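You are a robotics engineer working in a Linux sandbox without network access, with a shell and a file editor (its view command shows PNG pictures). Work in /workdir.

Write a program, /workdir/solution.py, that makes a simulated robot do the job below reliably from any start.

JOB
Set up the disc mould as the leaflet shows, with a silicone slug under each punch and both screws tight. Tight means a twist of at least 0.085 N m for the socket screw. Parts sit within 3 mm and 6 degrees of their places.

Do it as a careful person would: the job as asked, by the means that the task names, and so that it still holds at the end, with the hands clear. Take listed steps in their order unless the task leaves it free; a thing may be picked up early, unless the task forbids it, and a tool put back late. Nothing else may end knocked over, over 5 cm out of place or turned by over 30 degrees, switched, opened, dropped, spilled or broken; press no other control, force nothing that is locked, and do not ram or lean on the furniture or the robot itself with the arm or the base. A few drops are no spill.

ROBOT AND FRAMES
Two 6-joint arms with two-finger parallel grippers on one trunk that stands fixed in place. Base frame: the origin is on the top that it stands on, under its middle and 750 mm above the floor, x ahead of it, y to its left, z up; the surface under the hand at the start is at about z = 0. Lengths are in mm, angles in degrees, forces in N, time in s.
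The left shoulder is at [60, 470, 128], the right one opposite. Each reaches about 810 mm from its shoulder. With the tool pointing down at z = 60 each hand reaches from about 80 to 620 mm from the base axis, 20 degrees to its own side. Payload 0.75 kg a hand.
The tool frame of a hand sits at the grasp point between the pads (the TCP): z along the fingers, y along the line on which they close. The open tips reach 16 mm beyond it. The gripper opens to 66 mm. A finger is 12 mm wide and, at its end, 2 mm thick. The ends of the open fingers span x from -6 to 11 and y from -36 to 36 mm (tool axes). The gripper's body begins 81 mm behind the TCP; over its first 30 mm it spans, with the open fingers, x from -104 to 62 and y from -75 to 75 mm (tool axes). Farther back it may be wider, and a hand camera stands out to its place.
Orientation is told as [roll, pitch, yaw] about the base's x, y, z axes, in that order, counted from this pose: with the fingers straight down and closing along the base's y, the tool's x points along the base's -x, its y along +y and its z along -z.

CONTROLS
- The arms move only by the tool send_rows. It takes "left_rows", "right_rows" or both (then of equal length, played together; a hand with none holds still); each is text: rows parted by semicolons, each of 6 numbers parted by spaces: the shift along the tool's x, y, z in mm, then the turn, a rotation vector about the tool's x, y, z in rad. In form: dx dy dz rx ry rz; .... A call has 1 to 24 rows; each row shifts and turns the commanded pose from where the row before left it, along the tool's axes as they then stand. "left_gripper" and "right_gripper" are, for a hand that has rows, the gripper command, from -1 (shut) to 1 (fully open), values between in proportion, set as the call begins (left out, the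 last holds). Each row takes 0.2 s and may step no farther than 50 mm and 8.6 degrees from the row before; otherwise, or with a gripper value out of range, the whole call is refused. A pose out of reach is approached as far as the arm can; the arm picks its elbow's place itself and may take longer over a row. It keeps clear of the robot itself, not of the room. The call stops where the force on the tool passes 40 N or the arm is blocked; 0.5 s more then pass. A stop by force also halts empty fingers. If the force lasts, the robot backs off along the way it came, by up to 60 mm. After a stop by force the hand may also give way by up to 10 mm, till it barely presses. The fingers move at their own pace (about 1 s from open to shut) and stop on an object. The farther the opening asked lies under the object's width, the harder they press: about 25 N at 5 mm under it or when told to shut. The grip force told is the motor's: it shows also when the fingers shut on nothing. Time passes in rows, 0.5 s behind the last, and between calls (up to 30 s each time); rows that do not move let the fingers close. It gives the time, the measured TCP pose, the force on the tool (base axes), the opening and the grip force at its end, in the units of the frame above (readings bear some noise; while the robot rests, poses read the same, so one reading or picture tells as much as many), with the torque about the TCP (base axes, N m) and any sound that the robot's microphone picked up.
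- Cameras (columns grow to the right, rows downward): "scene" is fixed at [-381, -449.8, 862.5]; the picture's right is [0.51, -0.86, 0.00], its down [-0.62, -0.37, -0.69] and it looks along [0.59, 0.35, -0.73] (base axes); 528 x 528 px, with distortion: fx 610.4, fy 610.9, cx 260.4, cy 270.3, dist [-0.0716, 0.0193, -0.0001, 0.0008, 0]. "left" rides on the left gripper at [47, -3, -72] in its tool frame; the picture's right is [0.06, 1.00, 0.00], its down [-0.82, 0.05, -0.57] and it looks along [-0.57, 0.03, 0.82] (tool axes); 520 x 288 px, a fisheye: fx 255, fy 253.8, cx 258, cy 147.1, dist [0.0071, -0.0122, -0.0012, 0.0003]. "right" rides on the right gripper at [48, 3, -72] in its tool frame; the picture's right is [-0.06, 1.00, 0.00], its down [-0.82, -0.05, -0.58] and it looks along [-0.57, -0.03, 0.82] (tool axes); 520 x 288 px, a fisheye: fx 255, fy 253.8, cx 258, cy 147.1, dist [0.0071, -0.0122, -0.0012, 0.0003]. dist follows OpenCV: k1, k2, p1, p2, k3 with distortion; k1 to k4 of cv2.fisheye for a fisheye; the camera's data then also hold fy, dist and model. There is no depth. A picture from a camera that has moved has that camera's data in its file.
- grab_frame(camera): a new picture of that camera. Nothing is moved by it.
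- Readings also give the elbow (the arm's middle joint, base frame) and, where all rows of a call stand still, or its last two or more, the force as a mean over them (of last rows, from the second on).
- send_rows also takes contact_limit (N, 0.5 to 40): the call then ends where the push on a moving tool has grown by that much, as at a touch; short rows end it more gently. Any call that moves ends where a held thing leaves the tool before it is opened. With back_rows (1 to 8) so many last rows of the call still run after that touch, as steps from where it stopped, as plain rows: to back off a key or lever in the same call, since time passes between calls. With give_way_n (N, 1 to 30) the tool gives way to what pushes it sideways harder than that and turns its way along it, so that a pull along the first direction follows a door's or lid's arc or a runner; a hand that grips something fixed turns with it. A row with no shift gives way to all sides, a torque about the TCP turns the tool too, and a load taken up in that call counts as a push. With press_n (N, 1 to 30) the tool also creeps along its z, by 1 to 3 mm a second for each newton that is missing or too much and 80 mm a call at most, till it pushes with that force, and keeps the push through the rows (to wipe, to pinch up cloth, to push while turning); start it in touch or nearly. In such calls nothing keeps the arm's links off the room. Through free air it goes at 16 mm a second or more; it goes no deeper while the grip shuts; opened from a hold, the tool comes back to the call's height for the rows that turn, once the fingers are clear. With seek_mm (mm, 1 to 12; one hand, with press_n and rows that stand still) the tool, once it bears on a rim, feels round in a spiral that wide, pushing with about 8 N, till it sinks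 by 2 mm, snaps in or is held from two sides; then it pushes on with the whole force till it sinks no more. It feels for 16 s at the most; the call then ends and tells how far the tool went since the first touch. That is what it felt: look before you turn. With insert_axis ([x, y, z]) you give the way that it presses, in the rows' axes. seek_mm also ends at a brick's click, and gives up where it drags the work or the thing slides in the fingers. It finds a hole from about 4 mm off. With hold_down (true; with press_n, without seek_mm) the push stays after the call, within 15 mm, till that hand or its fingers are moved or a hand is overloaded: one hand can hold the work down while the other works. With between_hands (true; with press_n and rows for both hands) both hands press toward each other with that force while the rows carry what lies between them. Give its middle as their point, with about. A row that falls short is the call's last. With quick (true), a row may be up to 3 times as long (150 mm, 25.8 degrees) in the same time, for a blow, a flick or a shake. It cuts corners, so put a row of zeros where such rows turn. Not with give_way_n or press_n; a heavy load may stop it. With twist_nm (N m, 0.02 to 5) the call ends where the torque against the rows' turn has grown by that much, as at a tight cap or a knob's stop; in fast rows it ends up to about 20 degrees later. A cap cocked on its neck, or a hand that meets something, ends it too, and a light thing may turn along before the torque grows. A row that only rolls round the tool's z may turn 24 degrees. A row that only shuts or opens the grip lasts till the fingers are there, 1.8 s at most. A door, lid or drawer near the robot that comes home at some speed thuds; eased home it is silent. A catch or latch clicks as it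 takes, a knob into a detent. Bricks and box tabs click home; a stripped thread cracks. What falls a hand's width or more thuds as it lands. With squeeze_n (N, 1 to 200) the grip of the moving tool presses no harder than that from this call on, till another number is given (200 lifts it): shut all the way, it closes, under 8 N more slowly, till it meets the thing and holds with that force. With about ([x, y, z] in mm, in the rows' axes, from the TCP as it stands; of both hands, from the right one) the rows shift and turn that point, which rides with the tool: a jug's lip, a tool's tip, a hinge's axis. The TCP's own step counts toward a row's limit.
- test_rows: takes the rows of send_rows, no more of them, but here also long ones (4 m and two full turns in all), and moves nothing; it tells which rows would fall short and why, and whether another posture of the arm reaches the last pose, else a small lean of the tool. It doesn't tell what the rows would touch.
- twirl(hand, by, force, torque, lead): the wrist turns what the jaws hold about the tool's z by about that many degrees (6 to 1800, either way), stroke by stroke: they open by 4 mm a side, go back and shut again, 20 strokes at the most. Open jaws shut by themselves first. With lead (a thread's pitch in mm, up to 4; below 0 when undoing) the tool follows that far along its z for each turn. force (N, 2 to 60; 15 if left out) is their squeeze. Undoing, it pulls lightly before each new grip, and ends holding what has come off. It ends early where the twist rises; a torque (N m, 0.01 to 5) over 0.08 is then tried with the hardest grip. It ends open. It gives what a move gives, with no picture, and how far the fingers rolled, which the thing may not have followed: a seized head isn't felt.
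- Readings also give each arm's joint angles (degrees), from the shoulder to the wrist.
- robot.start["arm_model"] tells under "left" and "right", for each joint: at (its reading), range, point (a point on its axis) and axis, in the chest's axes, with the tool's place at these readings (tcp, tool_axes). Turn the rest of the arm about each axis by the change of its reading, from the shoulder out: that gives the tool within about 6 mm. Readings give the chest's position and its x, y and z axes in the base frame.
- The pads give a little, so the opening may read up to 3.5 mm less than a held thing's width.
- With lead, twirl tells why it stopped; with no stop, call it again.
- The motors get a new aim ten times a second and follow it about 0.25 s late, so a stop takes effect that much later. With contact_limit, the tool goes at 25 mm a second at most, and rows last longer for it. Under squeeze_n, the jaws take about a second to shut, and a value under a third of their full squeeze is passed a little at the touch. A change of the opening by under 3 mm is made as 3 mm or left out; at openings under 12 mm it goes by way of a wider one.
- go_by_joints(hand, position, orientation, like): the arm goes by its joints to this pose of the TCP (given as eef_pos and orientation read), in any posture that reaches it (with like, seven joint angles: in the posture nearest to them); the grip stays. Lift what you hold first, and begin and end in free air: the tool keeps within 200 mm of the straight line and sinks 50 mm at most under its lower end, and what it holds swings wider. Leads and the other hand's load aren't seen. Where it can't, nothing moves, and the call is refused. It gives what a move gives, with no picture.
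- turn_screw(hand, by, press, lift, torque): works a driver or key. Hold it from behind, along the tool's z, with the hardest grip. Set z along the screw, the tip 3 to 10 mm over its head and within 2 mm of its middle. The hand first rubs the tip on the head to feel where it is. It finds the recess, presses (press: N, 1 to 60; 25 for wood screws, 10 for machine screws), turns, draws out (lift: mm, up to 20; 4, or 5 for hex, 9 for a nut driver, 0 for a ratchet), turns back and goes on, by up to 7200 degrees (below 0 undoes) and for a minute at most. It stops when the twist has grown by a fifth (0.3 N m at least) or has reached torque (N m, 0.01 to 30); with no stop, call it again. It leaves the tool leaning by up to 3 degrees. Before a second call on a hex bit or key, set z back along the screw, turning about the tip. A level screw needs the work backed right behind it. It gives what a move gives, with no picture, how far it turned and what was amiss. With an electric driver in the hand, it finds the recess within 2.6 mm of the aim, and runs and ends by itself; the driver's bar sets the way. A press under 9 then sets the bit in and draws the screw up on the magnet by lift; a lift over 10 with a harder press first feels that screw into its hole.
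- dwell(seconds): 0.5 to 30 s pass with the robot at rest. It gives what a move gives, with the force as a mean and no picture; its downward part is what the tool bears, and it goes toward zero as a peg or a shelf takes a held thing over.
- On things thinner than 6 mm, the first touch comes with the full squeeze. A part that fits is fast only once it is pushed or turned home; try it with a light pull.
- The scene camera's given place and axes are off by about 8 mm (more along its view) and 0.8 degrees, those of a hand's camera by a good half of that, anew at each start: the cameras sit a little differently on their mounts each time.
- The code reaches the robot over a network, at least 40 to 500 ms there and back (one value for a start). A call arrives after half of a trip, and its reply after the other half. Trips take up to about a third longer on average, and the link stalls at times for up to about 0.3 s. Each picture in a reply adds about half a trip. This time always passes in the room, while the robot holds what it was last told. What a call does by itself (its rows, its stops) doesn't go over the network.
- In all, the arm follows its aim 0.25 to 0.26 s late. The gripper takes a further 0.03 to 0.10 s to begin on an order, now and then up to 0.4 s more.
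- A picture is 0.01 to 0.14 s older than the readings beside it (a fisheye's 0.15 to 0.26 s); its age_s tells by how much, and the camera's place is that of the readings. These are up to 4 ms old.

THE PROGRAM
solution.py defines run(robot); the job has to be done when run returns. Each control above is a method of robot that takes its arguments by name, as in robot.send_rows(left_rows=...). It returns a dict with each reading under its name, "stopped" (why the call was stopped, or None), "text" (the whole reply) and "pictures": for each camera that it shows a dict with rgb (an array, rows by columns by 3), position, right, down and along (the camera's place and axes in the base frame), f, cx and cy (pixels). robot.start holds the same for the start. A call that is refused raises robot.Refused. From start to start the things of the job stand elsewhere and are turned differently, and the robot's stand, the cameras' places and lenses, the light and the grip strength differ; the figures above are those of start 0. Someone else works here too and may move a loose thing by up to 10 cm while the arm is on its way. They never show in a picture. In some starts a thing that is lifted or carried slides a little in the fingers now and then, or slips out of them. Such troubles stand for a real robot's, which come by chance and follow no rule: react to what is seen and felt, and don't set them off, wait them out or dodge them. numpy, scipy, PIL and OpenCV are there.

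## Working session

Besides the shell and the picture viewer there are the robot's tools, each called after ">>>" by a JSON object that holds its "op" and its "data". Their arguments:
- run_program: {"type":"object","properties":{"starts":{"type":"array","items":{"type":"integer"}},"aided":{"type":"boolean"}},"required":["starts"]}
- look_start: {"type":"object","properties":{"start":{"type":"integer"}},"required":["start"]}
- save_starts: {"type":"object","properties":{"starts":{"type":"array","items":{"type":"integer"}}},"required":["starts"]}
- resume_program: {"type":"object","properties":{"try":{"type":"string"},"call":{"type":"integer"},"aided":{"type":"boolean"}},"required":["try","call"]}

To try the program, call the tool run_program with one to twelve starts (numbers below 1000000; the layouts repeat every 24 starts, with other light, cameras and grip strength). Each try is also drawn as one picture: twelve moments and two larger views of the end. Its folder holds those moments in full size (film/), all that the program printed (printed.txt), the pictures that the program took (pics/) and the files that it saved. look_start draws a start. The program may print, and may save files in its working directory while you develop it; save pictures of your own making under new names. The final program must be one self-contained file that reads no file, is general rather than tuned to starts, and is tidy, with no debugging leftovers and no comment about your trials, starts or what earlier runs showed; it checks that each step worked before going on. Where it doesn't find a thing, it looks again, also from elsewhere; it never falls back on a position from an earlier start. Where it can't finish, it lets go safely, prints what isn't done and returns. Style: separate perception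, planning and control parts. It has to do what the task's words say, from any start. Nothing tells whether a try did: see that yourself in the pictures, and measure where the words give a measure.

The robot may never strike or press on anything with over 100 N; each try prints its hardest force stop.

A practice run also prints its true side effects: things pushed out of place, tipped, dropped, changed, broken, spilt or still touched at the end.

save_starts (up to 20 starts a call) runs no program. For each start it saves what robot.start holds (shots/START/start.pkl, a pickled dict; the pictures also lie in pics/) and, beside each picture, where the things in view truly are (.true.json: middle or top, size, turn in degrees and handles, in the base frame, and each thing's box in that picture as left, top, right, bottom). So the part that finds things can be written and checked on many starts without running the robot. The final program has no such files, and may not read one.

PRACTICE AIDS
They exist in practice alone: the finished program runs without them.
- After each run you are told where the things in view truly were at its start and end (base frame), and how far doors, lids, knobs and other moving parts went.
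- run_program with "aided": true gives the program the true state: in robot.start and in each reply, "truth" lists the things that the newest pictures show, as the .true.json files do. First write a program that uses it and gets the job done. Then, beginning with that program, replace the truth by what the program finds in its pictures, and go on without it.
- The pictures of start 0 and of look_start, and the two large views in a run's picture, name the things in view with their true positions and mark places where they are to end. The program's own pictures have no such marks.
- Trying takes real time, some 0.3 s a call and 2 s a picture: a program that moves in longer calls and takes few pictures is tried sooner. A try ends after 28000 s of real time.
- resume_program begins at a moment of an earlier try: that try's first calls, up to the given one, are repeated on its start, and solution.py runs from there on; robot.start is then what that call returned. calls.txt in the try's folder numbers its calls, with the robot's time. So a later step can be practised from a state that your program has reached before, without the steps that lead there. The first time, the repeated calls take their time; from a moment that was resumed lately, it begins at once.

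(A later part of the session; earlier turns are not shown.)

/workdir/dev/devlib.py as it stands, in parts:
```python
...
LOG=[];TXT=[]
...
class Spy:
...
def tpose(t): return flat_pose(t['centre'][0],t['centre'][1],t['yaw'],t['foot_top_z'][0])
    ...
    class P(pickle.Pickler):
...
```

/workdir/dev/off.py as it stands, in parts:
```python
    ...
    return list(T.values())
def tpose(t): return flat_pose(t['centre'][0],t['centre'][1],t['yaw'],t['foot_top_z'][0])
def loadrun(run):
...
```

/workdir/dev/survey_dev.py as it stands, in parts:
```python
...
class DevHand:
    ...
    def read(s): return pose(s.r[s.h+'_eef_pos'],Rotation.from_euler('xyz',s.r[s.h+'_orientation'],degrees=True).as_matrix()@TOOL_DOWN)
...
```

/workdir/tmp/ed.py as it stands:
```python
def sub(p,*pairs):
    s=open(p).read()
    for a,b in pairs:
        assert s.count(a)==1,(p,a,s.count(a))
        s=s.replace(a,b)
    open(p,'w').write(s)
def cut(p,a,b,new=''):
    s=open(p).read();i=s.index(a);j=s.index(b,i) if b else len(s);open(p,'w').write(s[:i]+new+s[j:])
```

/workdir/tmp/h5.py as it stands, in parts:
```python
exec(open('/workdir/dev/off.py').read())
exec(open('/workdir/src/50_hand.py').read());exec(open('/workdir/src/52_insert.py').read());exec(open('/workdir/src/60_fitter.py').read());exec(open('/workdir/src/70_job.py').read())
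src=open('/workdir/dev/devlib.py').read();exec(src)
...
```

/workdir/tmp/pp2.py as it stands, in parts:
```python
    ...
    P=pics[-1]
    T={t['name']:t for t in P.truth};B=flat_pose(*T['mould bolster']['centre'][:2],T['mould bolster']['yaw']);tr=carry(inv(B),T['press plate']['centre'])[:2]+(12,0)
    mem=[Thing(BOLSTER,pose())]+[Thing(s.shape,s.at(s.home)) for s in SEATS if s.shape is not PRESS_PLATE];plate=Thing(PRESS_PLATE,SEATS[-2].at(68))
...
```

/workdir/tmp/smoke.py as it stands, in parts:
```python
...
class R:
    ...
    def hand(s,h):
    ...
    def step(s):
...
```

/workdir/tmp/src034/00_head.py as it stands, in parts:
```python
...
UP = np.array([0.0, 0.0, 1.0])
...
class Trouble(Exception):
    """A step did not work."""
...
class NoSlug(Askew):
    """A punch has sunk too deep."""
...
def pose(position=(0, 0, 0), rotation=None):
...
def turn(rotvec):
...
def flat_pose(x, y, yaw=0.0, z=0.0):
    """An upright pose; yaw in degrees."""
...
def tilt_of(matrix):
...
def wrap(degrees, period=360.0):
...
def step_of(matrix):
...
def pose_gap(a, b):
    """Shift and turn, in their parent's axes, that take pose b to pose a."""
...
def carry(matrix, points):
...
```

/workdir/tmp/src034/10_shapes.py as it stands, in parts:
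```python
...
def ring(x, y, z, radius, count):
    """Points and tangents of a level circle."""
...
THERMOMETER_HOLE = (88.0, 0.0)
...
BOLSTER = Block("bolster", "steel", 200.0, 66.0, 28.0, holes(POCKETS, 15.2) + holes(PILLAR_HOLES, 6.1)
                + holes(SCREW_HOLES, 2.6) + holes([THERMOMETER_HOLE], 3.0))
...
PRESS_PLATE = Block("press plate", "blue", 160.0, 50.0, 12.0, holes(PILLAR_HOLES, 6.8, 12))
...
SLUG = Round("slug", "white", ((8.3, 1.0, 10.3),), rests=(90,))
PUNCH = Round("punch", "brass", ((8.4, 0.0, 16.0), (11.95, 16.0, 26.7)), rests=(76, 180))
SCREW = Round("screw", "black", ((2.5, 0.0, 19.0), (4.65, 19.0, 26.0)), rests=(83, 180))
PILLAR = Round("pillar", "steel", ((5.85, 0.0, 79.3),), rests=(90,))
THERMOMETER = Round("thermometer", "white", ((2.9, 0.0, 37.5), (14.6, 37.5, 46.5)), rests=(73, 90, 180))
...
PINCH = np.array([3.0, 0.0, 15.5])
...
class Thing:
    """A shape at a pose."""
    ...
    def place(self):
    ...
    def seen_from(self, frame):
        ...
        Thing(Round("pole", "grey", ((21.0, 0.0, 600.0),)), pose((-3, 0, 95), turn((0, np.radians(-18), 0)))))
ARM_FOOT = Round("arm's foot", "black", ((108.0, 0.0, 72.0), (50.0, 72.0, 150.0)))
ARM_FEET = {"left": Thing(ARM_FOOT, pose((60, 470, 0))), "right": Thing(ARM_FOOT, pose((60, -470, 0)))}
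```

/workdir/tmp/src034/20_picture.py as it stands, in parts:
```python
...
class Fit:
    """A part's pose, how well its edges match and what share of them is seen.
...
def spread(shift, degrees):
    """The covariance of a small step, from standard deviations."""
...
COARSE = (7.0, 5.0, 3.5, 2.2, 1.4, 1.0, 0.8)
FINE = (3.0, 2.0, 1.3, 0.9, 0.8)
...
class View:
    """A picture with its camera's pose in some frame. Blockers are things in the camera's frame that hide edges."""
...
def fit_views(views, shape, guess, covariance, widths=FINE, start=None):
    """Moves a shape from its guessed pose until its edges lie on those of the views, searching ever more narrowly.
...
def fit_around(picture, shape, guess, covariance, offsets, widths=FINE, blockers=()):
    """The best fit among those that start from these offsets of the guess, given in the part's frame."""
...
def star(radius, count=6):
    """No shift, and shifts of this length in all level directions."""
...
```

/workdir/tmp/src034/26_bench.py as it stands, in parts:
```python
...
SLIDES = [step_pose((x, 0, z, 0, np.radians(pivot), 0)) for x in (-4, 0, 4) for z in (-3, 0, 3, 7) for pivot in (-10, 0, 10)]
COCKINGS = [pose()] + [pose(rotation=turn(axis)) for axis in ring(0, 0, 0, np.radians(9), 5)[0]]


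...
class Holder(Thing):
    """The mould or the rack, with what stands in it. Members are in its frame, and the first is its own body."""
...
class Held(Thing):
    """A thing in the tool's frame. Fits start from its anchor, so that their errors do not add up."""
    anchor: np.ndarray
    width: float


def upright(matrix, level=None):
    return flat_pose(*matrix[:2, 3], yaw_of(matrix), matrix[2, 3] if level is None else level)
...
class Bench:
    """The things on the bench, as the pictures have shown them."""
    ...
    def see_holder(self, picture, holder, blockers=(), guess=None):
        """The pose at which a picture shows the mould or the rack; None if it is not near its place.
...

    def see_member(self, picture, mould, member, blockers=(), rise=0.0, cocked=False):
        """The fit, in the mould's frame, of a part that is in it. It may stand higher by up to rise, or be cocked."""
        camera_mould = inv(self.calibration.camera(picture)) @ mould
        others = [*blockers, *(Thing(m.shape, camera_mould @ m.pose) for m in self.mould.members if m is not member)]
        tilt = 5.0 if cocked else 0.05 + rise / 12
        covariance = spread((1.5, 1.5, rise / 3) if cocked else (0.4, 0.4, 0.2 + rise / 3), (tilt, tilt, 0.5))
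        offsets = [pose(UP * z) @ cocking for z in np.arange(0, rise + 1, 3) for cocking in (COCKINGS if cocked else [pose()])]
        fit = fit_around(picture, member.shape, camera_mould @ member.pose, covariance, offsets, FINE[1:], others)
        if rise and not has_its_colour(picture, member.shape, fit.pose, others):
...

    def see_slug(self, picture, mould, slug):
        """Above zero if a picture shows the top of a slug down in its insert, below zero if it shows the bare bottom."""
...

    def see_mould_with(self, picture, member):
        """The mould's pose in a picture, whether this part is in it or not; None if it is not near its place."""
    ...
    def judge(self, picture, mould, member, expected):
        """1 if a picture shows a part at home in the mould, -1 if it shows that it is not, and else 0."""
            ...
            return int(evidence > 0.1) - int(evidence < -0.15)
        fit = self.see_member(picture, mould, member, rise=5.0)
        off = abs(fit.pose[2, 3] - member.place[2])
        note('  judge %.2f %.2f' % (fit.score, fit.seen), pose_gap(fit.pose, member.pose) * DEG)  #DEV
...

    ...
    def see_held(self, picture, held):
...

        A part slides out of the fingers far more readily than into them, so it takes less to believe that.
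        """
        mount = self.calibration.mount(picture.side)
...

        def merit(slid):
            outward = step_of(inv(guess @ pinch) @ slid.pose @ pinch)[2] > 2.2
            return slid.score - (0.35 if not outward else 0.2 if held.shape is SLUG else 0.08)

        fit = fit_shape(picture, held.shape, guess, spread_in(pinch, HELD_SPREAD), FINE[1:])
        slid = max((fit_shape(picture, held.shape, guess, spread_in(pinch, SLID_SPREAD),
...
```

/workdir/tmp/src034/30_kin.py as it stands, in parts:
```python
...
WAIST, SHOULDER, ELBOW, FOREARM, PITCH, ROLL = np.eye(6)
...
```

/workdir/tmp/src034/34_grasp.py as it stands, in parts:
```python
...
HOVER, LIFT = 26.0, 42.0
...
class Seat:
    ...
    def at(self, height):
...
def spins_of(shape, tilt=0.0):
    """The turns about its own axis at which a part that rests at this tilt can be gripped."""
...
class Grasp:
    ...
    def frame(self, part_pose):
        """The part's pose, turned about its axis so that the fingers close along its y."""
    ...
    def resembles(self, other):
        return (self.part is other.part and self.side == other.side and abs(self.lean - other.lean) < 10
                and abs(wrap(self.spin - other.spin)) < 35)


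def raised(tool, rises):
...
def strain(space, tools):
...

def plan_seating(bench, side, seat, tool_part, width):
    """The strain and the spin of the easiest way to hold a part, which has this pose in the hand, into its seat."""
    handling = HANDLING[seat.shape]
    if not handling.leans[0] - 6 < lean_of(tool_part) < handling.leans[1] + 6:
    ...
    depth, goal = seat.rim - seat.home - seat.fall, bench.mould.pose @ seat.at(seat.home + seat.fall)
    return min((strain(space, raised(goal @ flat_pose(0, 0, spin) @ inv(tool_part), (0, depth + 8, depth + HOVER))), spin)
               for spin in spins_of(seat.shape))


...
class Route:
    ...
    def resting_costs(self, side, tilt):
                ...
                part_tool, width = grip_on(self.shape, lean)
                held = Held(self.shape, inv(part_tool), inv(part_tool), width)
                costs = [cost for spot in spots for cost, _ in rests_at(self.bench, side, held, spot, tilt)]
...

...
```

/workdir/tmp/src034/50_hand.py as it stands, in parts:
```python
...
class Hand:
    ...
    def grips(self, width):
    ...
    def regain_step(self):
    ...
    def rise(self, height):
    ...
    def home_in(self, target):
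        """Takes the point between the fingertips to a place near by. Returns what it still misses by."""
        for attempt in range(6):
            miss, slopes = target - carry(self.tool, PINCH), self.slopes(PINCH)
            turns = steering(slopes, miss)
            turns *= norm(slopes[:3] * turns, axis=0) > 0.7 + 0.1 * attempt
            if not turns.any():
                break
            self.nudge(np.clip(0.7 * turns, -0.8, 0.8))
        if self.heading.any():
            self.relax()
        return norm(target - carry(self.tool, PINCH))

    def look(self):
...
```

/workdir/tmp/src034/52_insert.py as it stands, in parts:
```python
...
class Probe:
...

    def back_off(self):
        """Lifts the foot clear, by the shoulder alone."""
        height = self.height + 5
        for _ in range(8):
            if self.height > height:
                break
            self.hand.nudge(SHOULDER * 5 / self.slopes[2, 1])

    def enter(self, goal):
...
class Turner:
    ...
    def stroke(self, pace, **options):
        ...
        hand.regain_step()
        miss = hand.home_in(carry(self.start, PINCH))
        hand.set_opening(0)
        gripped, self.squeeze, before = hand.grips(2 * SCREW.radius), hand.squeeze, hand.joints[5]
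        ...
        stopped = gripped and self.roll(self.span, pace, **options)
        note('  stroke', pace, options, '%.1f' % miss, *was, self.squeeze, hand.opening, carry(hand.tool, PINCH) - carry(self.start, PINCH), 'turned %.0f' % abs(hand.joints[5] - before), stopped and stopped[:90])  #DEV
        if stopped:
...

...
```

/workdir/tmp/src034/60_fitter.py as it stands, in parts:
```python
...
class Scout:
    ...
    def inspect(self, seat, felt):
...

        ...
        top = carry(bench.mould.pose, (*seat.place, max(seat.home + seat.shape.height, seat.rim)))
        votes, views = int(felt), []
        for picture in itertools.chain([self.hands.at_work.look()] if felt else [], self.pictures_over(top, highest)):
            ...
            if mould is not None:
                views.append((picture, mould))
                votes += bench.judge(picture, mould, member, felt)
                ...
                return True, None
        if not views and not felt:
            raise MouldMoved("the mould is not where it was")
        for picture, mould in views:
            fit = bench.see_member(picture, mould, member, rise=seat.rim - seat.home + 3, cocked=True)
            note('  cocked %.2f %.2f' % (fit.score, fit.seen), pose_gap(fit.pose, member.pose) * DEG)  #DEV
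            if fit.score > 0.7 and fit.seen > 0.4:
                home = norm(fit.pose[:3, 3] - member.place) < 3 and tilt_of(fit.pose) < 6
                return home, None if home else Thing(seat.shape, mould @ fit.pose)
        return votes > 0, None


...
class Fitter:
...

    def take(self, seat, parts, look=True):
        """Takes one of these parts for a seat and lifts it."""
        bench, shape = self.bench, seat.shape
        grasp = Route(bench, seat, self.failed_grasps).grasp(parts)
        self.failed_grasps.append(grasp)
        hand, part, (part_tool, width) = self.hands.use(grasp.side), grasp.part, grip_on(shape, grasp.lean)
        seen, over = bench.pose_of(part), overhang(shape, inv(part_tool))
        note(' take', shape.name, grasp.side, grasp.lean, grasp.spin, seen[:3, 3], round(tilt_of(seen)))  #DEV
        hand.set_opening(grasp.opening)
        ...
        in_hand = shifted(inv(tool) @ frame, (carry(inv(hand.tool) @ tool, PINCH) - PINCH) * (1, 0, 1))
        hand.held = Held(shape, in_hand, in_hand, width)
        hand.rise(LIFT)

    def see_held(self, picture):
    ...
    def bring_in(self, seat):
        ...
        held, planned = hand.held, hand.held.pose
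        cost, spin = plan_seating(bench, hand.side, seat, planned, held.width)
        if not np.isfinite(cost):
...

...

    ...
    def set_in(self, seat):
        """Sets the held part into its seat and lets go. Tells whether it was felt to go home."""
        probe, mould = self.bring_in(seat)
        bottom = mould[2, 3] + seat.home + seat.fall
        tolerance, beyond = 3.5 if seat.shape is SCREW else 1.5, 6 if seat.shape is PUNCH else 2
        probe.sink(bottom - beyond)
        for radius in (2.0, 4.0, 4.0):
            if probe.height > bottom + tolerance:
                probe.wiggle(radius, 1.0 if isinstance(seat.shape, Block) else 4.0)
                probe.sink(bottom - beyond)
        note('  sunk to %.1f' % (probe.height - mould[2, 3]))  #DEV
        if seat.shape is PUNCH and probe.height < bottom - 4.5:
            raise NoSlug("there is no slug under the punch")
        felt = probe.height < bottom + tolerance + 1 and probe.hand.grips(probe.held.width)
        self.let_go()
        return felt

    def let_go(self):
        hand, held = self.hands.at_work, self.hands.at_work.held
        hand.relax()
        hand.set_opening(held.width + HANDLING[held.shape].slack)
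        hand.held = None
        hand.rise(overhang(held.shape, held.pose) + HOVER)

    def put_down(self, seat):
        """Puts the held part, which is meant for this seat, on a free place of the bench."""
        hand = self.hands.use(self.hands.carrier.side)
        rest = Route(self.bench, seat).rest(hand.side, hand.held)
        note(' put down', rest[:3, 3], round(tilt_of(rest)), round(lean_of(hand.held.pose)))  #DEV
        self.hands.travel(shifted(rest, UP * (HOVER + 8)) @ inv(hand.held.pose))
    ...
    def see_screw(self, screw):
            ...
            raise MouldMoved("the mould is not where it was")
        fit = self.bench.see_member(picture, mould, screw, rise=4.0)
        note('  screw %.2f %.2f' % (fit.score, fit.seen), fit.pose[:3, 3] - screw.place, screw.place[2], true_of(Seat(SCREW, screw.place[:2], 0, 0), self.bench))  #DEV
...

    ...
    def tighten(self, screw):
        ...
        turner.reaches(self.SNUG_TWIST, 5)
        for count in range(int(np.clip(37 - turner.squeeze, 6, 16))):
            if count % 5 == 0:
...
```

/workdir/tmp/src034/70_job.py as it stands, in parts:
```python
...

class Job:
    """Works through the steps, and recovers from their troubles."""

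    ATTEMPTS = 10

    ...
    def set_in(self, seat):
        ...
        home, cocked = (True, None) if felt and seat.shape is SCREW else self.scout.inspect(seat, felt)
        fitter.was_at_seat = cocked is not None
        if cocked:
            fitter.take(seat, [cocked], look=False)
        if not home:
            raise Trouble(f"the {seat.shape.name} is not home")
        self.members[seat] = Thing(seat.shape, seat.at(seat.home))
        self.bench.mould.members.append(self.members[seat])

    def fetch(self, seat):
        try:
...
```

```bash
cd /workdir && cat > tmp/js.py <<'E'
exec(open('/workdir/dev/off.py').read())
exec(open('/workdir/src/70_job.py').read().split('@dataclass')[0])
def note(*a):pass
DEG=1
for run in sorted(sum((glob.glob('/workdir/runs/%s_start*'%a) for a in sys.argv[1:]),[]),key=lambda r:int(r.split('start')[1])):
    d,cal,pics=loadrun(run.split('/')[-1]);N=open(run+'/notes.txt').read().split('\n')
    ns={int(l.split()[0]) for l in N if 'judge slug' in l}
    b=Bench(cal);b.mould=Holder(BOLSTER,d['B'],[Thing(BOLSTER,pose())]+[Thing(s.shape,s.at(s.home)) for s in SEATS[:4]]+[Thing(SCREW,s.at(20)) for s in SEATS[4:6]])
    pos,neg=[],[]
    for p in pics:
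        if p.n in ns:
            m=b.see_holder(p,b.mould)
            if m is None: continue
            k=int(p.tag.split()[0])-11
            for i,s in enumerate(SEATS[6:9]):
                v=b.see_slug(p,m,Thing(SLUG,s.at(s.home)))
                if v: (pos if i<=k else neg).append(round(float(v),2))
    print(run[-2:],'present',sorted(pos)[:7],'empty',sorted(neg)[::-1][:7])
E
python tmp/js.py 031 034
```

```text
13 present [0.15, 0.47, 0.5] empty [-0.04, -0.07]
14 present [0.34, 0.39, 0.58] empty [-0.26, -0.46]
15 present [0.19, 0.27, 0.35] empty [-0.09, -0.32]
16 present [0.28, 0.31, 0.48] empty [-0.48, -0.5]
41 present [0.25, 0.29, 0.52, 0.77] empty [-0.34, -0.49]
42 present [0.34, 0.43, 0.48] empty [-0.48, -0.53]
43 present [0.24, 0.26, 0.6] empty [-0.47, -0.47]
44 present [-0.08, -0.05, 0.02, 0.02, 0.05, 0.06, 0.07] empty [0.04, -0.07, -0.09, -0.09, -0.12, -0.14, -0.2]
45 present [0.23, 0.29, 0.37] empty [-0.5, -0.57]
46 present [0.3, 0.34, 0.51] empty [0.03, -0.08]
47 present [0.31, 0.34, 0.37] empty [-0.31, -0.38]
48 present [0.34, 0.41, 0.54] empty [0.21, -0.31, -0.39]
49 present [0.22, 0.42, 0.56] empty [0.01, -0.26]
50 present [0.26, 0.34, 0.46] empty [-0.3, -0.42]
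51 present [0.14, 0.39, 0.44] empty [-0.43, -0.49]
52 present [0.28, 0.37, 0.46, 0.91] empty [-0.4, -0.42]
```

```bash
cd /workdir && cp -r src tmp/src_ctx7 && cat > tmp/edit1.py <<'E'
exec(open('/workdir/tmp/ed.py').read())
sub('src/26_bench.py',
('''    def see_slug(self, picture, mould, slug):''','''    def see_cocked(self, sightings, member, rise):
        """The pose, in the mould's frame, of a part that may sit high or cocked; None unless the pictures agree on one.

        Sightings are pictures with the mould's pose in each.
        """
        cameras = [inv(mould) @ self.calibration.camera(picture) for picture, mould in sightings]
        views = [View(picture, camera, [other.seen_from(camera) for other in self.mould.members])
                 for (picture, _), camera in zip(sightings, cameras)]
        guesses = [self.see_member(picture, mould, member, rise=rise, cocked=True) for picture, mould in sightings]
        fits = [fit_views(views, member.shape, guess.pose, spread(1.5, 4)) for guess in guesses if guess.score > 0.65]
        note('  cocked', [(round(float(f.score), 2), round(float(f.seen), 2), (pose_gap(f.pose, member.pose) * DEG).round(1).tolist()) for f in guesses + fits])  #DEV
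        best = max(fits, key=lambda fit: fit.score, default=Fit(member.pose))
        return best.pose if best.score > 0.65 and best.seen > 0.4 else None

    def see_slug(self, picture, mould, slug):'''))
E
python tmp/edit1.py; cat > tmp/ck.py <<'E'
exec(open('/workdir/dev/off.py').read())
exec(open('/workdir/src/70_job.py').read().split('class Job')[0])
DEG=np.array([1,1,1,57.3,57.3,57.3])
def note(*a):
    if 'cocked' in a[0]: print(*a)
ST=leaflet_steps()
for a in sys.argv[1:]:
    r,n=a.split(':');n=int(n);d,cal,pics=loadrun(r);P=[p for p in pics if n-13<=p.n<=n];k=int(P[0].tag.split()[0]);seat=ST[k].seat
    T=[t for p in P for t in p.truth if t['name']=='mould bolster'][0];B=flat_pose(*T['centre'][:2],T['yaw'])
    b=Bench(cal);b.mould=Holder(BOLSTER,B,[Thing(BOLSTER,pose())]+[Thing(s.shape,s.at(s.home if s.shape is not SCREW or r[:3]=='033' else 20)) for s in SEATS[:SEATS.index(seat)]])
    m=Thing(seat.shape,seat.at(seat.home));S=[(p,b.see_mould_with(p,m)) for p in P];S=[s for s in S if s[1] is not None]
    print(a,seat.shape.name,len(S),[(t['name'],t['foot_top_z'],t['tilt']) for t in P[-1].truth if norm(t['centre'][:2]-carry(B,m.place)[:2])<12 and seat.shape.name in t['name']])
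    b.see_cocked(S,m,seat.rim-seat.home+3)
E
python tmp/ck.py 034_start44:747 034_start44:794 034_start49:1130 034_start49:1184 034_start43:1213 033_start17:529 033_start19:1940 033_start1:318 2>&1 | cut -c1-700; grep -H "cocked" runs/034_start5*/notes.txt runs/031*/notes.txt | cut -c6-100
```

```text
034_start44:747 slug 5 [('silicone slug', [30.0, 41.0], 0)]
  cocked [(0.3, 0.67, [2.8, -1.3, 17.1, 3.0, 5.6, -0.0]), (0.93, 1.0, [1.5, -0.8, 20.5, 6.2, 7.9, 0.0]), (0.85, 0.67, [0.5, -2.5, 17.1, 7.7, 1.9, 0.0]), (0.91, 0.69, [2.5, 0.3, 16.9, -0.4, 7.8, -0.0]), (0.3, 0.72, [1.7, 1.3, 19.0, -3.4, 4.7, -0.0]), (0.6, 4.07, [-0.7, 0.2, 18.2, 10.5, 18.4, 0.2]), (0.49, 3.3, [0.0, -0.7, 15.3, 12.1, 3.2, 0.0]), (0.62, 3.3, [-0.8, 0.2, 12.6, 2.0, 14.0, -0.2])]
034_start44:794 slug 4 [('silicone slug', [30.0, 41.0], 0)]
  cocked [(0.95, 0.74, [2.2, -1.3, 20.9, 3.9, 4.4, 0.0]), (0.87, 0.67, [0.5, -2.3, 16.7, 7.2, 1.9, 0.0]), (0.89, 0.69, [2.9, 0.4, 17.5, -0.3, 8.0, -0.0]), (0.95, 0.74, [1.6, 1.1, 19.1, -3.6, 5.7, -0.0]), (0.55, 2.91, [1.5, -1.0, 18.2, 2.7, 5.0, 0.1]), (0.54, 2.63, [0.1, -0.9, 14.9, 9.5, 3.5, 0.1]), (0.52, 2.69, [1.5, -0.3, 15.7, -2.8, 10.9, 0.2]), (0.54, 2.76, [0.1, -0.5, 15.9, -8.5, 10.2, 0.1])]
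034_start49:1130 pillar 3 [('guide pillar', [26.0, 107.0], 4)]
  cocked [(0.84, 0.78, [0.7, 0.5, 16.9, -1.8, -2.7, -0.0]), (0.81, 0.73, [0.9, -0.9, 14.0, -1.5, -4.0, -0.0]), (0.62, 0.78, [2.2, -0.9, 18.5, -6.5, -1.9, -0.0]), (0.7, 2.32, [1.5, -0.5, 17.0, -2.5, -3.5, -0.0]), (0.7, 2.32, [1.6, -0.6, 16.8, -2.6, -3.6, -0.0])]
034_start49:1184 pillar 3 [('guide pillar', [26.0, 107.0], 6)]
  cocked [(0.81, 0.75, [0.7, 0.7, 15.5, -1.8, -4.7, 0.0]), (0.3, 0.66, [0.8, -1.8, 1.8, -3.1, -2.8, 0.0]), (0.3, 0.68, [3.5, -2.2, -1.1, -4.9, -3.9, 0.0]), (0.78, 2.28, [1.7, -0.2, 16.5, -2.0, -5.5, 0.0])]
034_start43:1213 thermometer 5 [('stem thermometer', [9.0, 58.0], 4)]
  cocked [(0.66, 0.75, [0.2, -0.0, -5.6, -3.6, -12.2, -0.0]), (0.67, 1.0, [0.5, -1.3, -4.7, -6.2, -6.6, -0.0]), (0.77, 0.79, [-0.5, 0.6, 1.6, -1.1, -2.8, -0.0]), (0.77, 0.82, [0.4, -0.6, -0.3, -1.2, -1.0, 0.0]), (0.8, 1.0, [-3.6, -0.9, -2.0, -3.5, -0.2, -0.0]), (0.36, 3.75, [1.9, -0.8, -3.8, -4.7, -13.4, -0.1]), (0.6, 4.35, [-1.5, 1.0, -0.6, -1.5, -1.9, -0.0]), (0.6, 4.37, [-1.6, 1.6, -0.5, -0.7, -1.8, 0.0]), (0.59, 4.31, [-1.3, 1.0, -0.4, -1.4, -2.1, 0.0]), (0.6, 4.37, [-3.2, 0.1, -0.9, -2.6, 0.1, -0.0])]
033_start17:529 insert 4 []
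  cocked [(0.69, 1.0, [2.4, -0.5, 6.0, -2.2, -11.7, 0.0]), (0.33, 0.64, [0.3, 1.1, 0.0, -7.4, -0.8, 0.0]), (0.38, 0.83, [-1.1, 0.6, 4.4, 10.6, -5.1, -0.0]), (0.68, 1.0, [1.5, 2.2, 5.5, 11.3, -6.8, 0.0]), (0.31, 2.91, [3.7, -0.5, 1.1, -0.8, -11.4, 0.1]), (0.33, 3.25, [1.8, 2.9, 3.5, 11.7, -7.2, -0.0])]
033_start19:1940 thermometer 3 [('stem thermometer', [9.0, 59.0], 4)]
  cocked [(0.57, 1.0, [-0.5, 1.0, -1.9, -3.0, -5.2, -0.0]), (0.78, 0.84, [-0.8, 0.2, 2.3, -1.5, -3.9, 0.0]), (0.71, 0.84, [0.6, -0.5, 0.8, -3.0, -3.5, -0.0]), (0.61, 2.63, [-0.4, -2.3, -0.7, -5.3, -3.7, -0.1]), (0.61, 2.62, [0.2, -2.7, -0.5, -5.8, -4.4, -0.1])]
033_start1:318 insert 4 []
  cocked [(0.56, 0.9, [2.7, -0.1, 3.1, 0.6, -12.2, 0.0]), (0.28, 0.81, [-1.5, 1.9, 2.0, 4.0, 1.4, 0.0]), (0.33, 0.81, [1.0, 0.7, 3.3, 5.6, -4.2, 0.0]), (0.32, 0.54, [-0.2, -0.5, -5.6, 4.8, -2.5, 0.0])]
034_start51/notes.txt:1121   cocked 0.89 0.86 [ 0.06  0.51  3.88  7.7  11.17  0.  ]
031_start15/notes.txt:1066   cocked 0.30 1.00 [-0.67  0.19 -3.75 -1.45  6.85 -0.01]
031_start15/notes.txt:1066   cocked 0.30 0.94 [-1.12  1.01 -0.99 -8.77  2.97  0.01]
```

```bash
cd /workdir && cat > tmp/edit2.py <<'E'
exec(open('/workdir/tmp/ed.py').read())
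sub('src/26_bench.py',
('''    def see_member(self, picture, mould, member, blockers=(), rise=0.0, cocked=False):
        """The fit, in the mould's frame, of a part that is in it. It may stand higher by up to rise, or be cocked."""
''','''    def see_member(self, picture, mould, member, blockers=(), rise=0.0, tilt=0.05):
        """The fit, in the mould's frame, of a part that is in it. It may stand higher by up to rise, and tilt so much."""
'''),
('''        tilt = 5.0 if cocked else 0.05 + rise / 12
        covariance = spread((1.5, 1.5, rise / 3) if cocked else (0.4, 0.4, 0.2 + rise / 3), (tilt, tilt, 0.5))
        offsets = [pose(UP * z) @ cocking for z in np.arange(0, rise + 1, 3) for cocking in (COCKINGS if cocked else [pose()])]
''','''        aside = max(0.4, 0.3 * tilt)
        covariance = spread((aside, aside, 0.2 + rise / 3), (tilt, tilt, 0.5))
        leans = [pose()] + [pose(rotation=turn(axis)) for axis in ring(0, 0, 0, np.radians(1.8 * tilt), 5)[0] if tilt > 1]
        offsets = [pose(UP * z) @ lean for z in np.arange(0, rise + 1, 3) for lean in leans]
'''),
('''COCKINGS = [pose()] + [pose(rotation=turn(axis)) for axis in ring(0, 0, 0, np.radians(9), 5)[0]]
''',''),
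('rise=rise, cocked=True)','rise=rise, tilt=5.0)'),
('''        return best.pose if best.score > 0.65 and best.seen > 0.4 else None
''','''        return best.pose if best.score > (0.68 if member.shape is SLUG else 0.52) and best.seen > 0.4 else None

    def see_play(self, picture, plate):
        """The pose, in the mould's frame, of the plate that lies on top of it; None unless it and the bolster are seen."""
        guess = inv(self.calibration.camera(picture)) @ self.mould.pose @ plate.pose
        top = fit_around(picture, plate.shape, guess, spread((3, 3, 2.5), (0.2, 0.2, 1)), star(3), COARSE[2:])
        under = top.pose @ inv(plate.pose)
        blockers = [Thing(member.shape, under @ member.pose) for member in (plate, *self.mould.members[1:])]
        base = fit_around(picture, BOLSTER, under, spread((3, 3, 0.3), (0.05, 0.05, 1)), star(3), FINE, blockers)
        note('  play %.2f %.2f %.2f %d' % (top.score, top.seen, base.score, base.points), pose_gap(inv(base.pose) @ top.pose, plate.pose) * DEG, true_play())  #DEV
        return inv(base.pose) @ top.pose if min(top.score, base.score) > 0.7 and base.points > 20 else None
'''),
('''        fit = self.see_member(picture, mould, member, rise=5.0)
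''','''        fit = self.see_member(picture, mould, member, rise=5.0, tilt=2.0 if member.shape in (PILLAR, THERMOMETER) else 0.5)
'''),
('''    """A thing in the tool's frame. Fits start from its anchor, so that their errors do not add up."""
    anchor: np.ndarray
    width: float
''','''    """A thing in the tool's frame. Fits start from its anchor, so that their errors do not add up."""
    width: float

    def __post_init__(self):
        self.anchor = self.as_grasped = self.pose
'''),
('''        A part slides out of the fingers far more readily than into them, so it takes less to believe that.
''','''        A part slides out of the fingers far more readily than into them, so it takes less to believe that, or that
        it has not slid after all.
'''),
('''            outward = step_of(inv(guess @ pinch) @ slid.pose @ pinch)[2] > 2.2
            return slid.score - (0.35 if not outward else 0.2 if held.shape is SLUG else 0.08)
''','''            outward = step_of(inv(guess @ pinch) @ slid.pose @ pinch)[2] > 2.2
            likely = outward or norm(pose_gap(mount @ slid.pose, held.as_grasped)[:3]) < 1.5
            return slid.score - (0.35 if not likely else 0.2 if held.shape is SLUG else 0.08)
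'''))
sub('src/34_grasp.py',
('Held(self.shape, inv(part_tool), inv(part_tool), width)','Held(self.shape, inv(part_tool), width)'),
('''        return (self.part is other.part and self.side == other.side and abs(self.lean - other.lean) < 10
                and abs(wrap(self.spin - other.spin)) < 35)''',
'''        return (norm(self.part.place - other.part.place) < 10 and self.side == other.side
                and abs(self.lean - other.lean) < 10 and abs(wrap(self.spin - other.spin)) < 35)'''),
('''def plan_seating(bench, side, seat, tool_part, width):
    """The strain and the spin of the easiest way to hold a part, which has this pose in the hand, into its seat."""
''','''def plan_seating(bench, side, seat, tool_part, width, short=0.0):
    """The strain and the spin of the easiest way to hold a part, which has this pose in the hand, into its seat.

    The part may stay short of its full depth by so much.
    """
'''),
('''    return min((strain(space, raised(goal @ flat_pose(0, 0, spin) @ inv(tool_part), (0, depth + 8, depth + HOVER))), spin)
               for spin in spins_of(seat.shape))''','''    rises = short, depth + 8, depth + HOVER
    return min((strain(space, raised(goal @ flat_pose(0, 0, spin) @ inv(tool_part), rises)), spin)
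               for spin in spins_of(seat.shape))'''))
sub('src/10_shapes.py',('((108.0, 0.0, 72.0), (50.0, 72.0, 150.0))','((108.0, 0.0, 78.0), (50.0, 78.0, 150.0))'))
sub('src/50_hand.py',
('''            if not turns.any():
                break
            self.nudge(np.clip(0.7 * turns, -0.8, 0.8))
        if self.heading.any():
''','''            if not turns.any():
                break
            self.nudge(np.clip(0.7 * turns, -0.8, 0.8))
        else:
            self.regain_step()
        if self.heading.any():
'''),
('''        """Takes the point between the fingertips to a place near by. Returns what it still misses by."""
''','''        """Takes the point between the fingertips to a place near by. Returns what it still misses by.

        Nudges that do not arrive may have been cut short by the robot, and then the sum of rows is out of step.
        """
'''))
sub('src/52_insert.py',
('''    def back_off(self):
        """Lifts the foot clear, by the shoulder alone."""
        height = self.height + 5
        for _ in range(8):
            if self.height > height:
                break
            self.hand.nudge(SHOULDER * 5 / self.slopes[2, 1])
''','''    def back_off(self, rise=5.0):
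        """Lifts the foot clear, by the shoulder alone."""
        height = self.height + rise
        for _ in range(8):
            if self.height > height:
                break
            self.hand.nudge(SHOULDER * max(rise, 2.0) / self.slopes[2, 1])

    def centre(self, place):
        """Lifts the foot just off what it rests on, and steers it over a place."""
        self.back_off(1.0)
        for _ in range(2):
            if self.hand.home_in(carry(self.hand.tool, PINCH) + (place - self.pose[:3, 3]) * (1, 1, 0)) < 1.2:
                break
        note('     centred', self.pose[:3, 3] - place)  #DEV
'''),
('''        miss = hand.home_in(carry(self.start, PINCH))
''','''        if hand.home_in(carry(self.start, PINCH)) > 1.8:
            hand.home_in(carry(self.start, PINCH))
'''),
("'%.1f' % miss, ",""))
sub('src/60_fitter.py',
('''        for picture, mould in views:
            fit = bench.see_member(picture, mould, member, rise=seat.rim - seat.home + 3, cocked=True)
            note('  cocked %.2f %.2f' % (fit.score, fit.seen), pose_gap(fit.pose, member.pose) * DEG)  #DEV
            if fit.score > 0.7 and fit.seen > 0.4:
                home = norm(fit.pose[:3, 3] - member.place) < 3 and tilt_of(fit.pose) < 6
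                return home, None if home else Thing(seat.shape, mould @ fit.pose)
        return votes > 0, None
''','''        seen = bench.see_cocked(sightings, member, seat.rim - seat.home + 3)
        if seen is None:
            return votes > 0, None
        home = norm(seen[:3, 3] - member.place) < 3 and tilt_of(seen) < 6
        return home, None if home else Thing(seat.shape, sightings[-1][1] @ seen)

    def measure(self, seat):
        """The pose, in the mould's frame, of the plate on top, from the end at which the bolster juts out under it."""
        bench, plate = self.bench, Thing(seat.shape, seat.at(seat.home))
        self.hands.use("left" if bench.mould.pose[1, 0] > 0 else "right")
        end = carry(bench.mould.pose, (*THERMOMETER_HOLE, seat.home - 10))
        pictures = self.pictures_over(end, Thing(seat.shape, bench.mould.pose @ plate.pose))
        return next((seen for seen in (bench.see_play(picture, plate) for picture in pictures) if seen is not None), None)
'''),
('votes, views = int(felt), []','votes, sightings = int(felt), []'),
('views.append((picture, mould))','sightings.append((picture, mould))'),
('if not views and not felt','if not sightings and not felt'),
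('''    def take(self, seat, parts, look=True):
        """Takes one of these parts for a seat and lifts it."""
''','''    def take(self, seat, parts, look=True):
        """Takes one of these parts for a seat and lifts it."""
        self.grip(seat, parts, look)
        self.hands.at_work.rise(LIFT)

    def grip(self, seat, parts, look=True):
        """Shuts the fingers on one of these parts. Returns the pose at which it was seen."""
'''),
('''        hand.held = Held(shape, in_hand, in_hand, width)
        hand.rise(LIFT)
''','''        hand.held = Held(shape, in_hand, width)
        return seen
'''),
('plan_seating(bench, hand.side, seat, planned, held.width)','plan_seating(bench, hand.side, seat, planned, held.width, short=1.4)'),
('''        probe, mould = self.bring_in(seat)
        bottom = mould[2, 3] + seat.home + seat.fall
        tolerance, beyond = 3.5 if seat.shape is SCREW else 1.5, 6 if seat.shape is PUNCH else 2
        probe.sink(bottom - beyond)
        for radius in (2.0, 4.0, 4.0):
            if probe.height > bottom + tolerance:
                probe.wiggle(radius, 1.0 if isinstance(seat.shape, Block) else 4.0)
                probe.sink(bottom - beyond)
        note('  sunk to %.1f' % (probe.height - mould[2, 3]))  #DEV
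        if seat.shape is PUNCH and probe.height < bottom - 4.5:
            raise NoSlug("there is no slug under the punch")
        felt = probe.height < bottom + tolerance + 1 and probe.hand.grips(probe.held.width)
        self.let_go()
        return felt
''','''        probe, mould = self.bring_in(seat)
        bottom = carry(mould, (*seat.place, seat.home + seat.fall))
        tolerance, aim = 3.5 if seat.shape is SCREW else 1.5, bottom[2] - (6 if seat.shape is PUNCH else 2)
        probe.sink(aim)
        for radius in (2.0, 4.0, 4.0):
            if probe.height > bottom[2] + tolerance:
                probe.wiggle(radius, 1.0 if isinstance(seat.shape, Block) else 4.0)
                probe.sink(aim)
        for _ in range(2):
            if probe.height > bottom[2] + (1.2 if seat.shape is SCREW else 4.0):
                probe.centre(bottom)
                probe.sink(aim)
        note('  sunk to %.1f' % (probe.height - mould[2, 3]))  #DEV
        if seat.shape is PUNCH and probe.height < bottom[2] - 4.5:
            raise NoSlug("there is no slug under the punch")
        felt = probe.height < bottom[2] + tolerance + 1 and probe.hand.grips(probe.held.width)
        if seat.shape is PRESS_PLATE and felt:
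            probe.centre(bottom)
        self.let_go()
        return felt

    def shift(self, seat, lying):
        """Moves a plate, which lies at this pose of the mould's frame, to the middle of its seat."""
        seen = self.grip(seat, [Thing(seat.shape, self.bench.mould.pose @ lying)])
        Probe(self.hands.at_work).centre((seen @ inv(lying) @ seat.at(seat.home))[:3, 3])
        self.let_go()
'''),
('self.bench.see_member(picture, mould, screw, rise=4.0)','self.bench.see_member(picture, mould, screw, rise=4.0, tilt=0.4)'),
('np.clip(37 - turner.squeeze, 6, 16)','np.clip(1.4 * (37 - turner.squeeze), 6, 22)'))
sub('src/70_job.py',
('''        fitter.was_at_seat = cocked is not None
        if cocked:
            fitter.take(seat, [cocked], look=False)
        if not home:
            raise Trouble(f"the {seat.shape.name} is not home")
''','''        fitter.was_at_seat = home or cocked is not None
        if cocked:
            fitter.take(seat, [cocked], look=False)
        if not home:
            raise Trouble(f"the {seat.shape.name} is not home")
        if seat.shape is PRESS_PLATE:
            self.centre(seat)
        fitter.was_at_seat = False
'''),
('''    def fetch(self, seat):''','''    def centre(self, seat):
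        """The pillars have play in their holes, so the plate on them is measured, and shifted if it lies off its place."""
        for tolerance in (1.6, 1.9, 2.2, 2.5):
            lying = self.scout.measure(seat)
            if lying is None or norm(lying[:2, 3] - seat.place) < tolerance:
                return
            self.fitter.shift(seat, lying)
        raise Trouble(f"the {seat.shape.name} lies off its place")

    def fetch(self, seat):'''),
('ATTEMPTS = 10','ATTEMPTS = 14'))
E
python tmp/edit2.py; cat >> dev/devlib.py <<'E'
def true_play():
    T={t['name']:t for t in next((e['truth'] for e in LOG[::-1] if e['kind']=='pic'),None) or []}
    if 'mould bolster' in T and 'press plate' in T: return carry(inv(tpose(T['mould bolster'])),T['press plate']['centre'])[:2]+(12,0)
E
cat > tmp/jt.py <<'E'
exec(open('/workdir/dev/off.py').read())
exec(open('/workdir/src/70_job.py').read().split('class Job')[0])
DEG=np.array([1,1,1,57.3,57.3,57.3]);OUT=[]
def note(*a):
    if 'judge' in a[0]: OUT.append(a[0][8:12]+'/%.0f'%a[1][2])
ST=leaflet_steps()
for run in sorted(sum((glob.glob('/workdir/runs/%s_start*'%a) for a in sys.argv[1:]),[]),key=lambda r:int(r.split('start')[1])):
    d,cal,pics=loadrun(run.split('/')[-1]);N=open(run+'/notes.txt').read().split('\n');old={int(l.split()[0]):l.split()[2] for l in N if ' judge 0' in l};s=run[-2:]
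    for p in pics:
        k=int(p.tag.split()[0])
        if p.n in old and k in(17,18,20):
            seat=ST[k].seat;b=Bench(cal);b.mould=Holder(BOLSTER,d['B'],[Thing(BOLSTER,pose())]+[Thing(s.shape,s.at(s.home if s.shape is not SCREW else 20)) for s in SEATS[:SEATS.index(seat)]])
            m=Thing(seat.shape,seat.at(seat.home));M=b.see_mould_with(p,m)
            if M is not None:
                b.judge(p,M,m,True);s+=' %s%s>%s'%(seat.shape.name[0],old[p.n],OUT[-1])
                if k==17 and M is not None:
                    b.mould.members.append(m);b.judge(p,M,Thing(PILLAR,SEATS[-3].at(10)),False);b.judge(p,M,Thing(THERMOMETER,SEATS[-1].at(10)),False);s+=' (abs %s %s)'%tuple(OUT[-2:])
    print(s)
E
python tmp/jt.py 031 034
```

```text
13 p0.80>0.80/-1 (abs 0.00/0 0.00/0) p0.82>0.82/-1 t0.70>0.71/1
14 p0.76>0.78/-1 (abs 0.00/0 0.00/0) p0.84>0.84/-1 t0.68>0.71/-1
15 p0.82>0.82/-1 (abs 0.00/-0 0.00/-0) p0.86>0.87/-0 t0.66>0.70/0
16 p0.81>0.82/-1 (abs 0.00/-0 0.00/-0) p0.85>0.85/-0 t0.68>0.68/0
41 p0.74>0.74/-1 (abs 0.00/0 0.00/0) p0.84>0.86/-2 t0.77>0.79/1
42 p0.81>0.80/-1 (abs 0.00/-0 0.00/0) p0.84>0.84/0 t0.68>0.74/1
43 p0.80>0.80/-0 (abs 0.00/0 0.00/0) p0.87>0.87/-2 t0.33>0.73/1 t0.36>0.76/-0 t0.40>0.75/2 t0.75>0.76/-0 t0.32>0.73/-1
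44 p0.72>0.72/-1 (abs 0.00/0 0.00/0) p0.71>0.71/-1 t0.59>0.71/1
45 p0.84>0.83/-2 (abs 0.00/0 0.00/0) p0.87>0.88/-1 t0.79>0.86/2
46 p0.71>0.72/-1 (abs 0.00/0 0.00/0) p0.88>0.89/-1 t0.76>0.79/1
47 p0.84>0.84/-1 (abs 0.00/0 0.00/0) p0.88>0.90/-1 t0.63>0.70/0
48 p0.63>0.66/-0 (abs 0.00/0 0.00/0) p0.70>0.71/1 t0.77>0.78/0
49 p0.30>0.30/2 (abs 0.00/0 0.00/0) p0.30>0.30/1 (abs 0.00/0 0.00/0) p0.36>0.69/3 (abs 0.16/-1 0.00/-0) p0.30>0.30/2 (abs 0.00/0 0.00/0) p0.30>0.69/2 (abs 0.00/-0 0.00/-0) p0.30>0.65/1 (abs 0.17/-1 0.17/-1) p0.82>0.82/-1 (abs 0.00/0 0.00/0) p0.86>0.87/-1 (abs 0.00/0 0.00/0) p0.87>0.88/0 t0.64>0.73/0
50 p0.81>0.81/-1 (abs 0.00/0 0.00/0) p0.84>0.84/-0 t0.72>0.75/0
51 p0.72>0.71/-1 (abs 0.00/0 0.00/-0) p0.83>0.85/-1 t0.64>0.67/-2
52 p0.77>0.77/-1 (abs 0.00/0 0.00/0) p0.85>0.88/-1 t0.64>0.69/1
```

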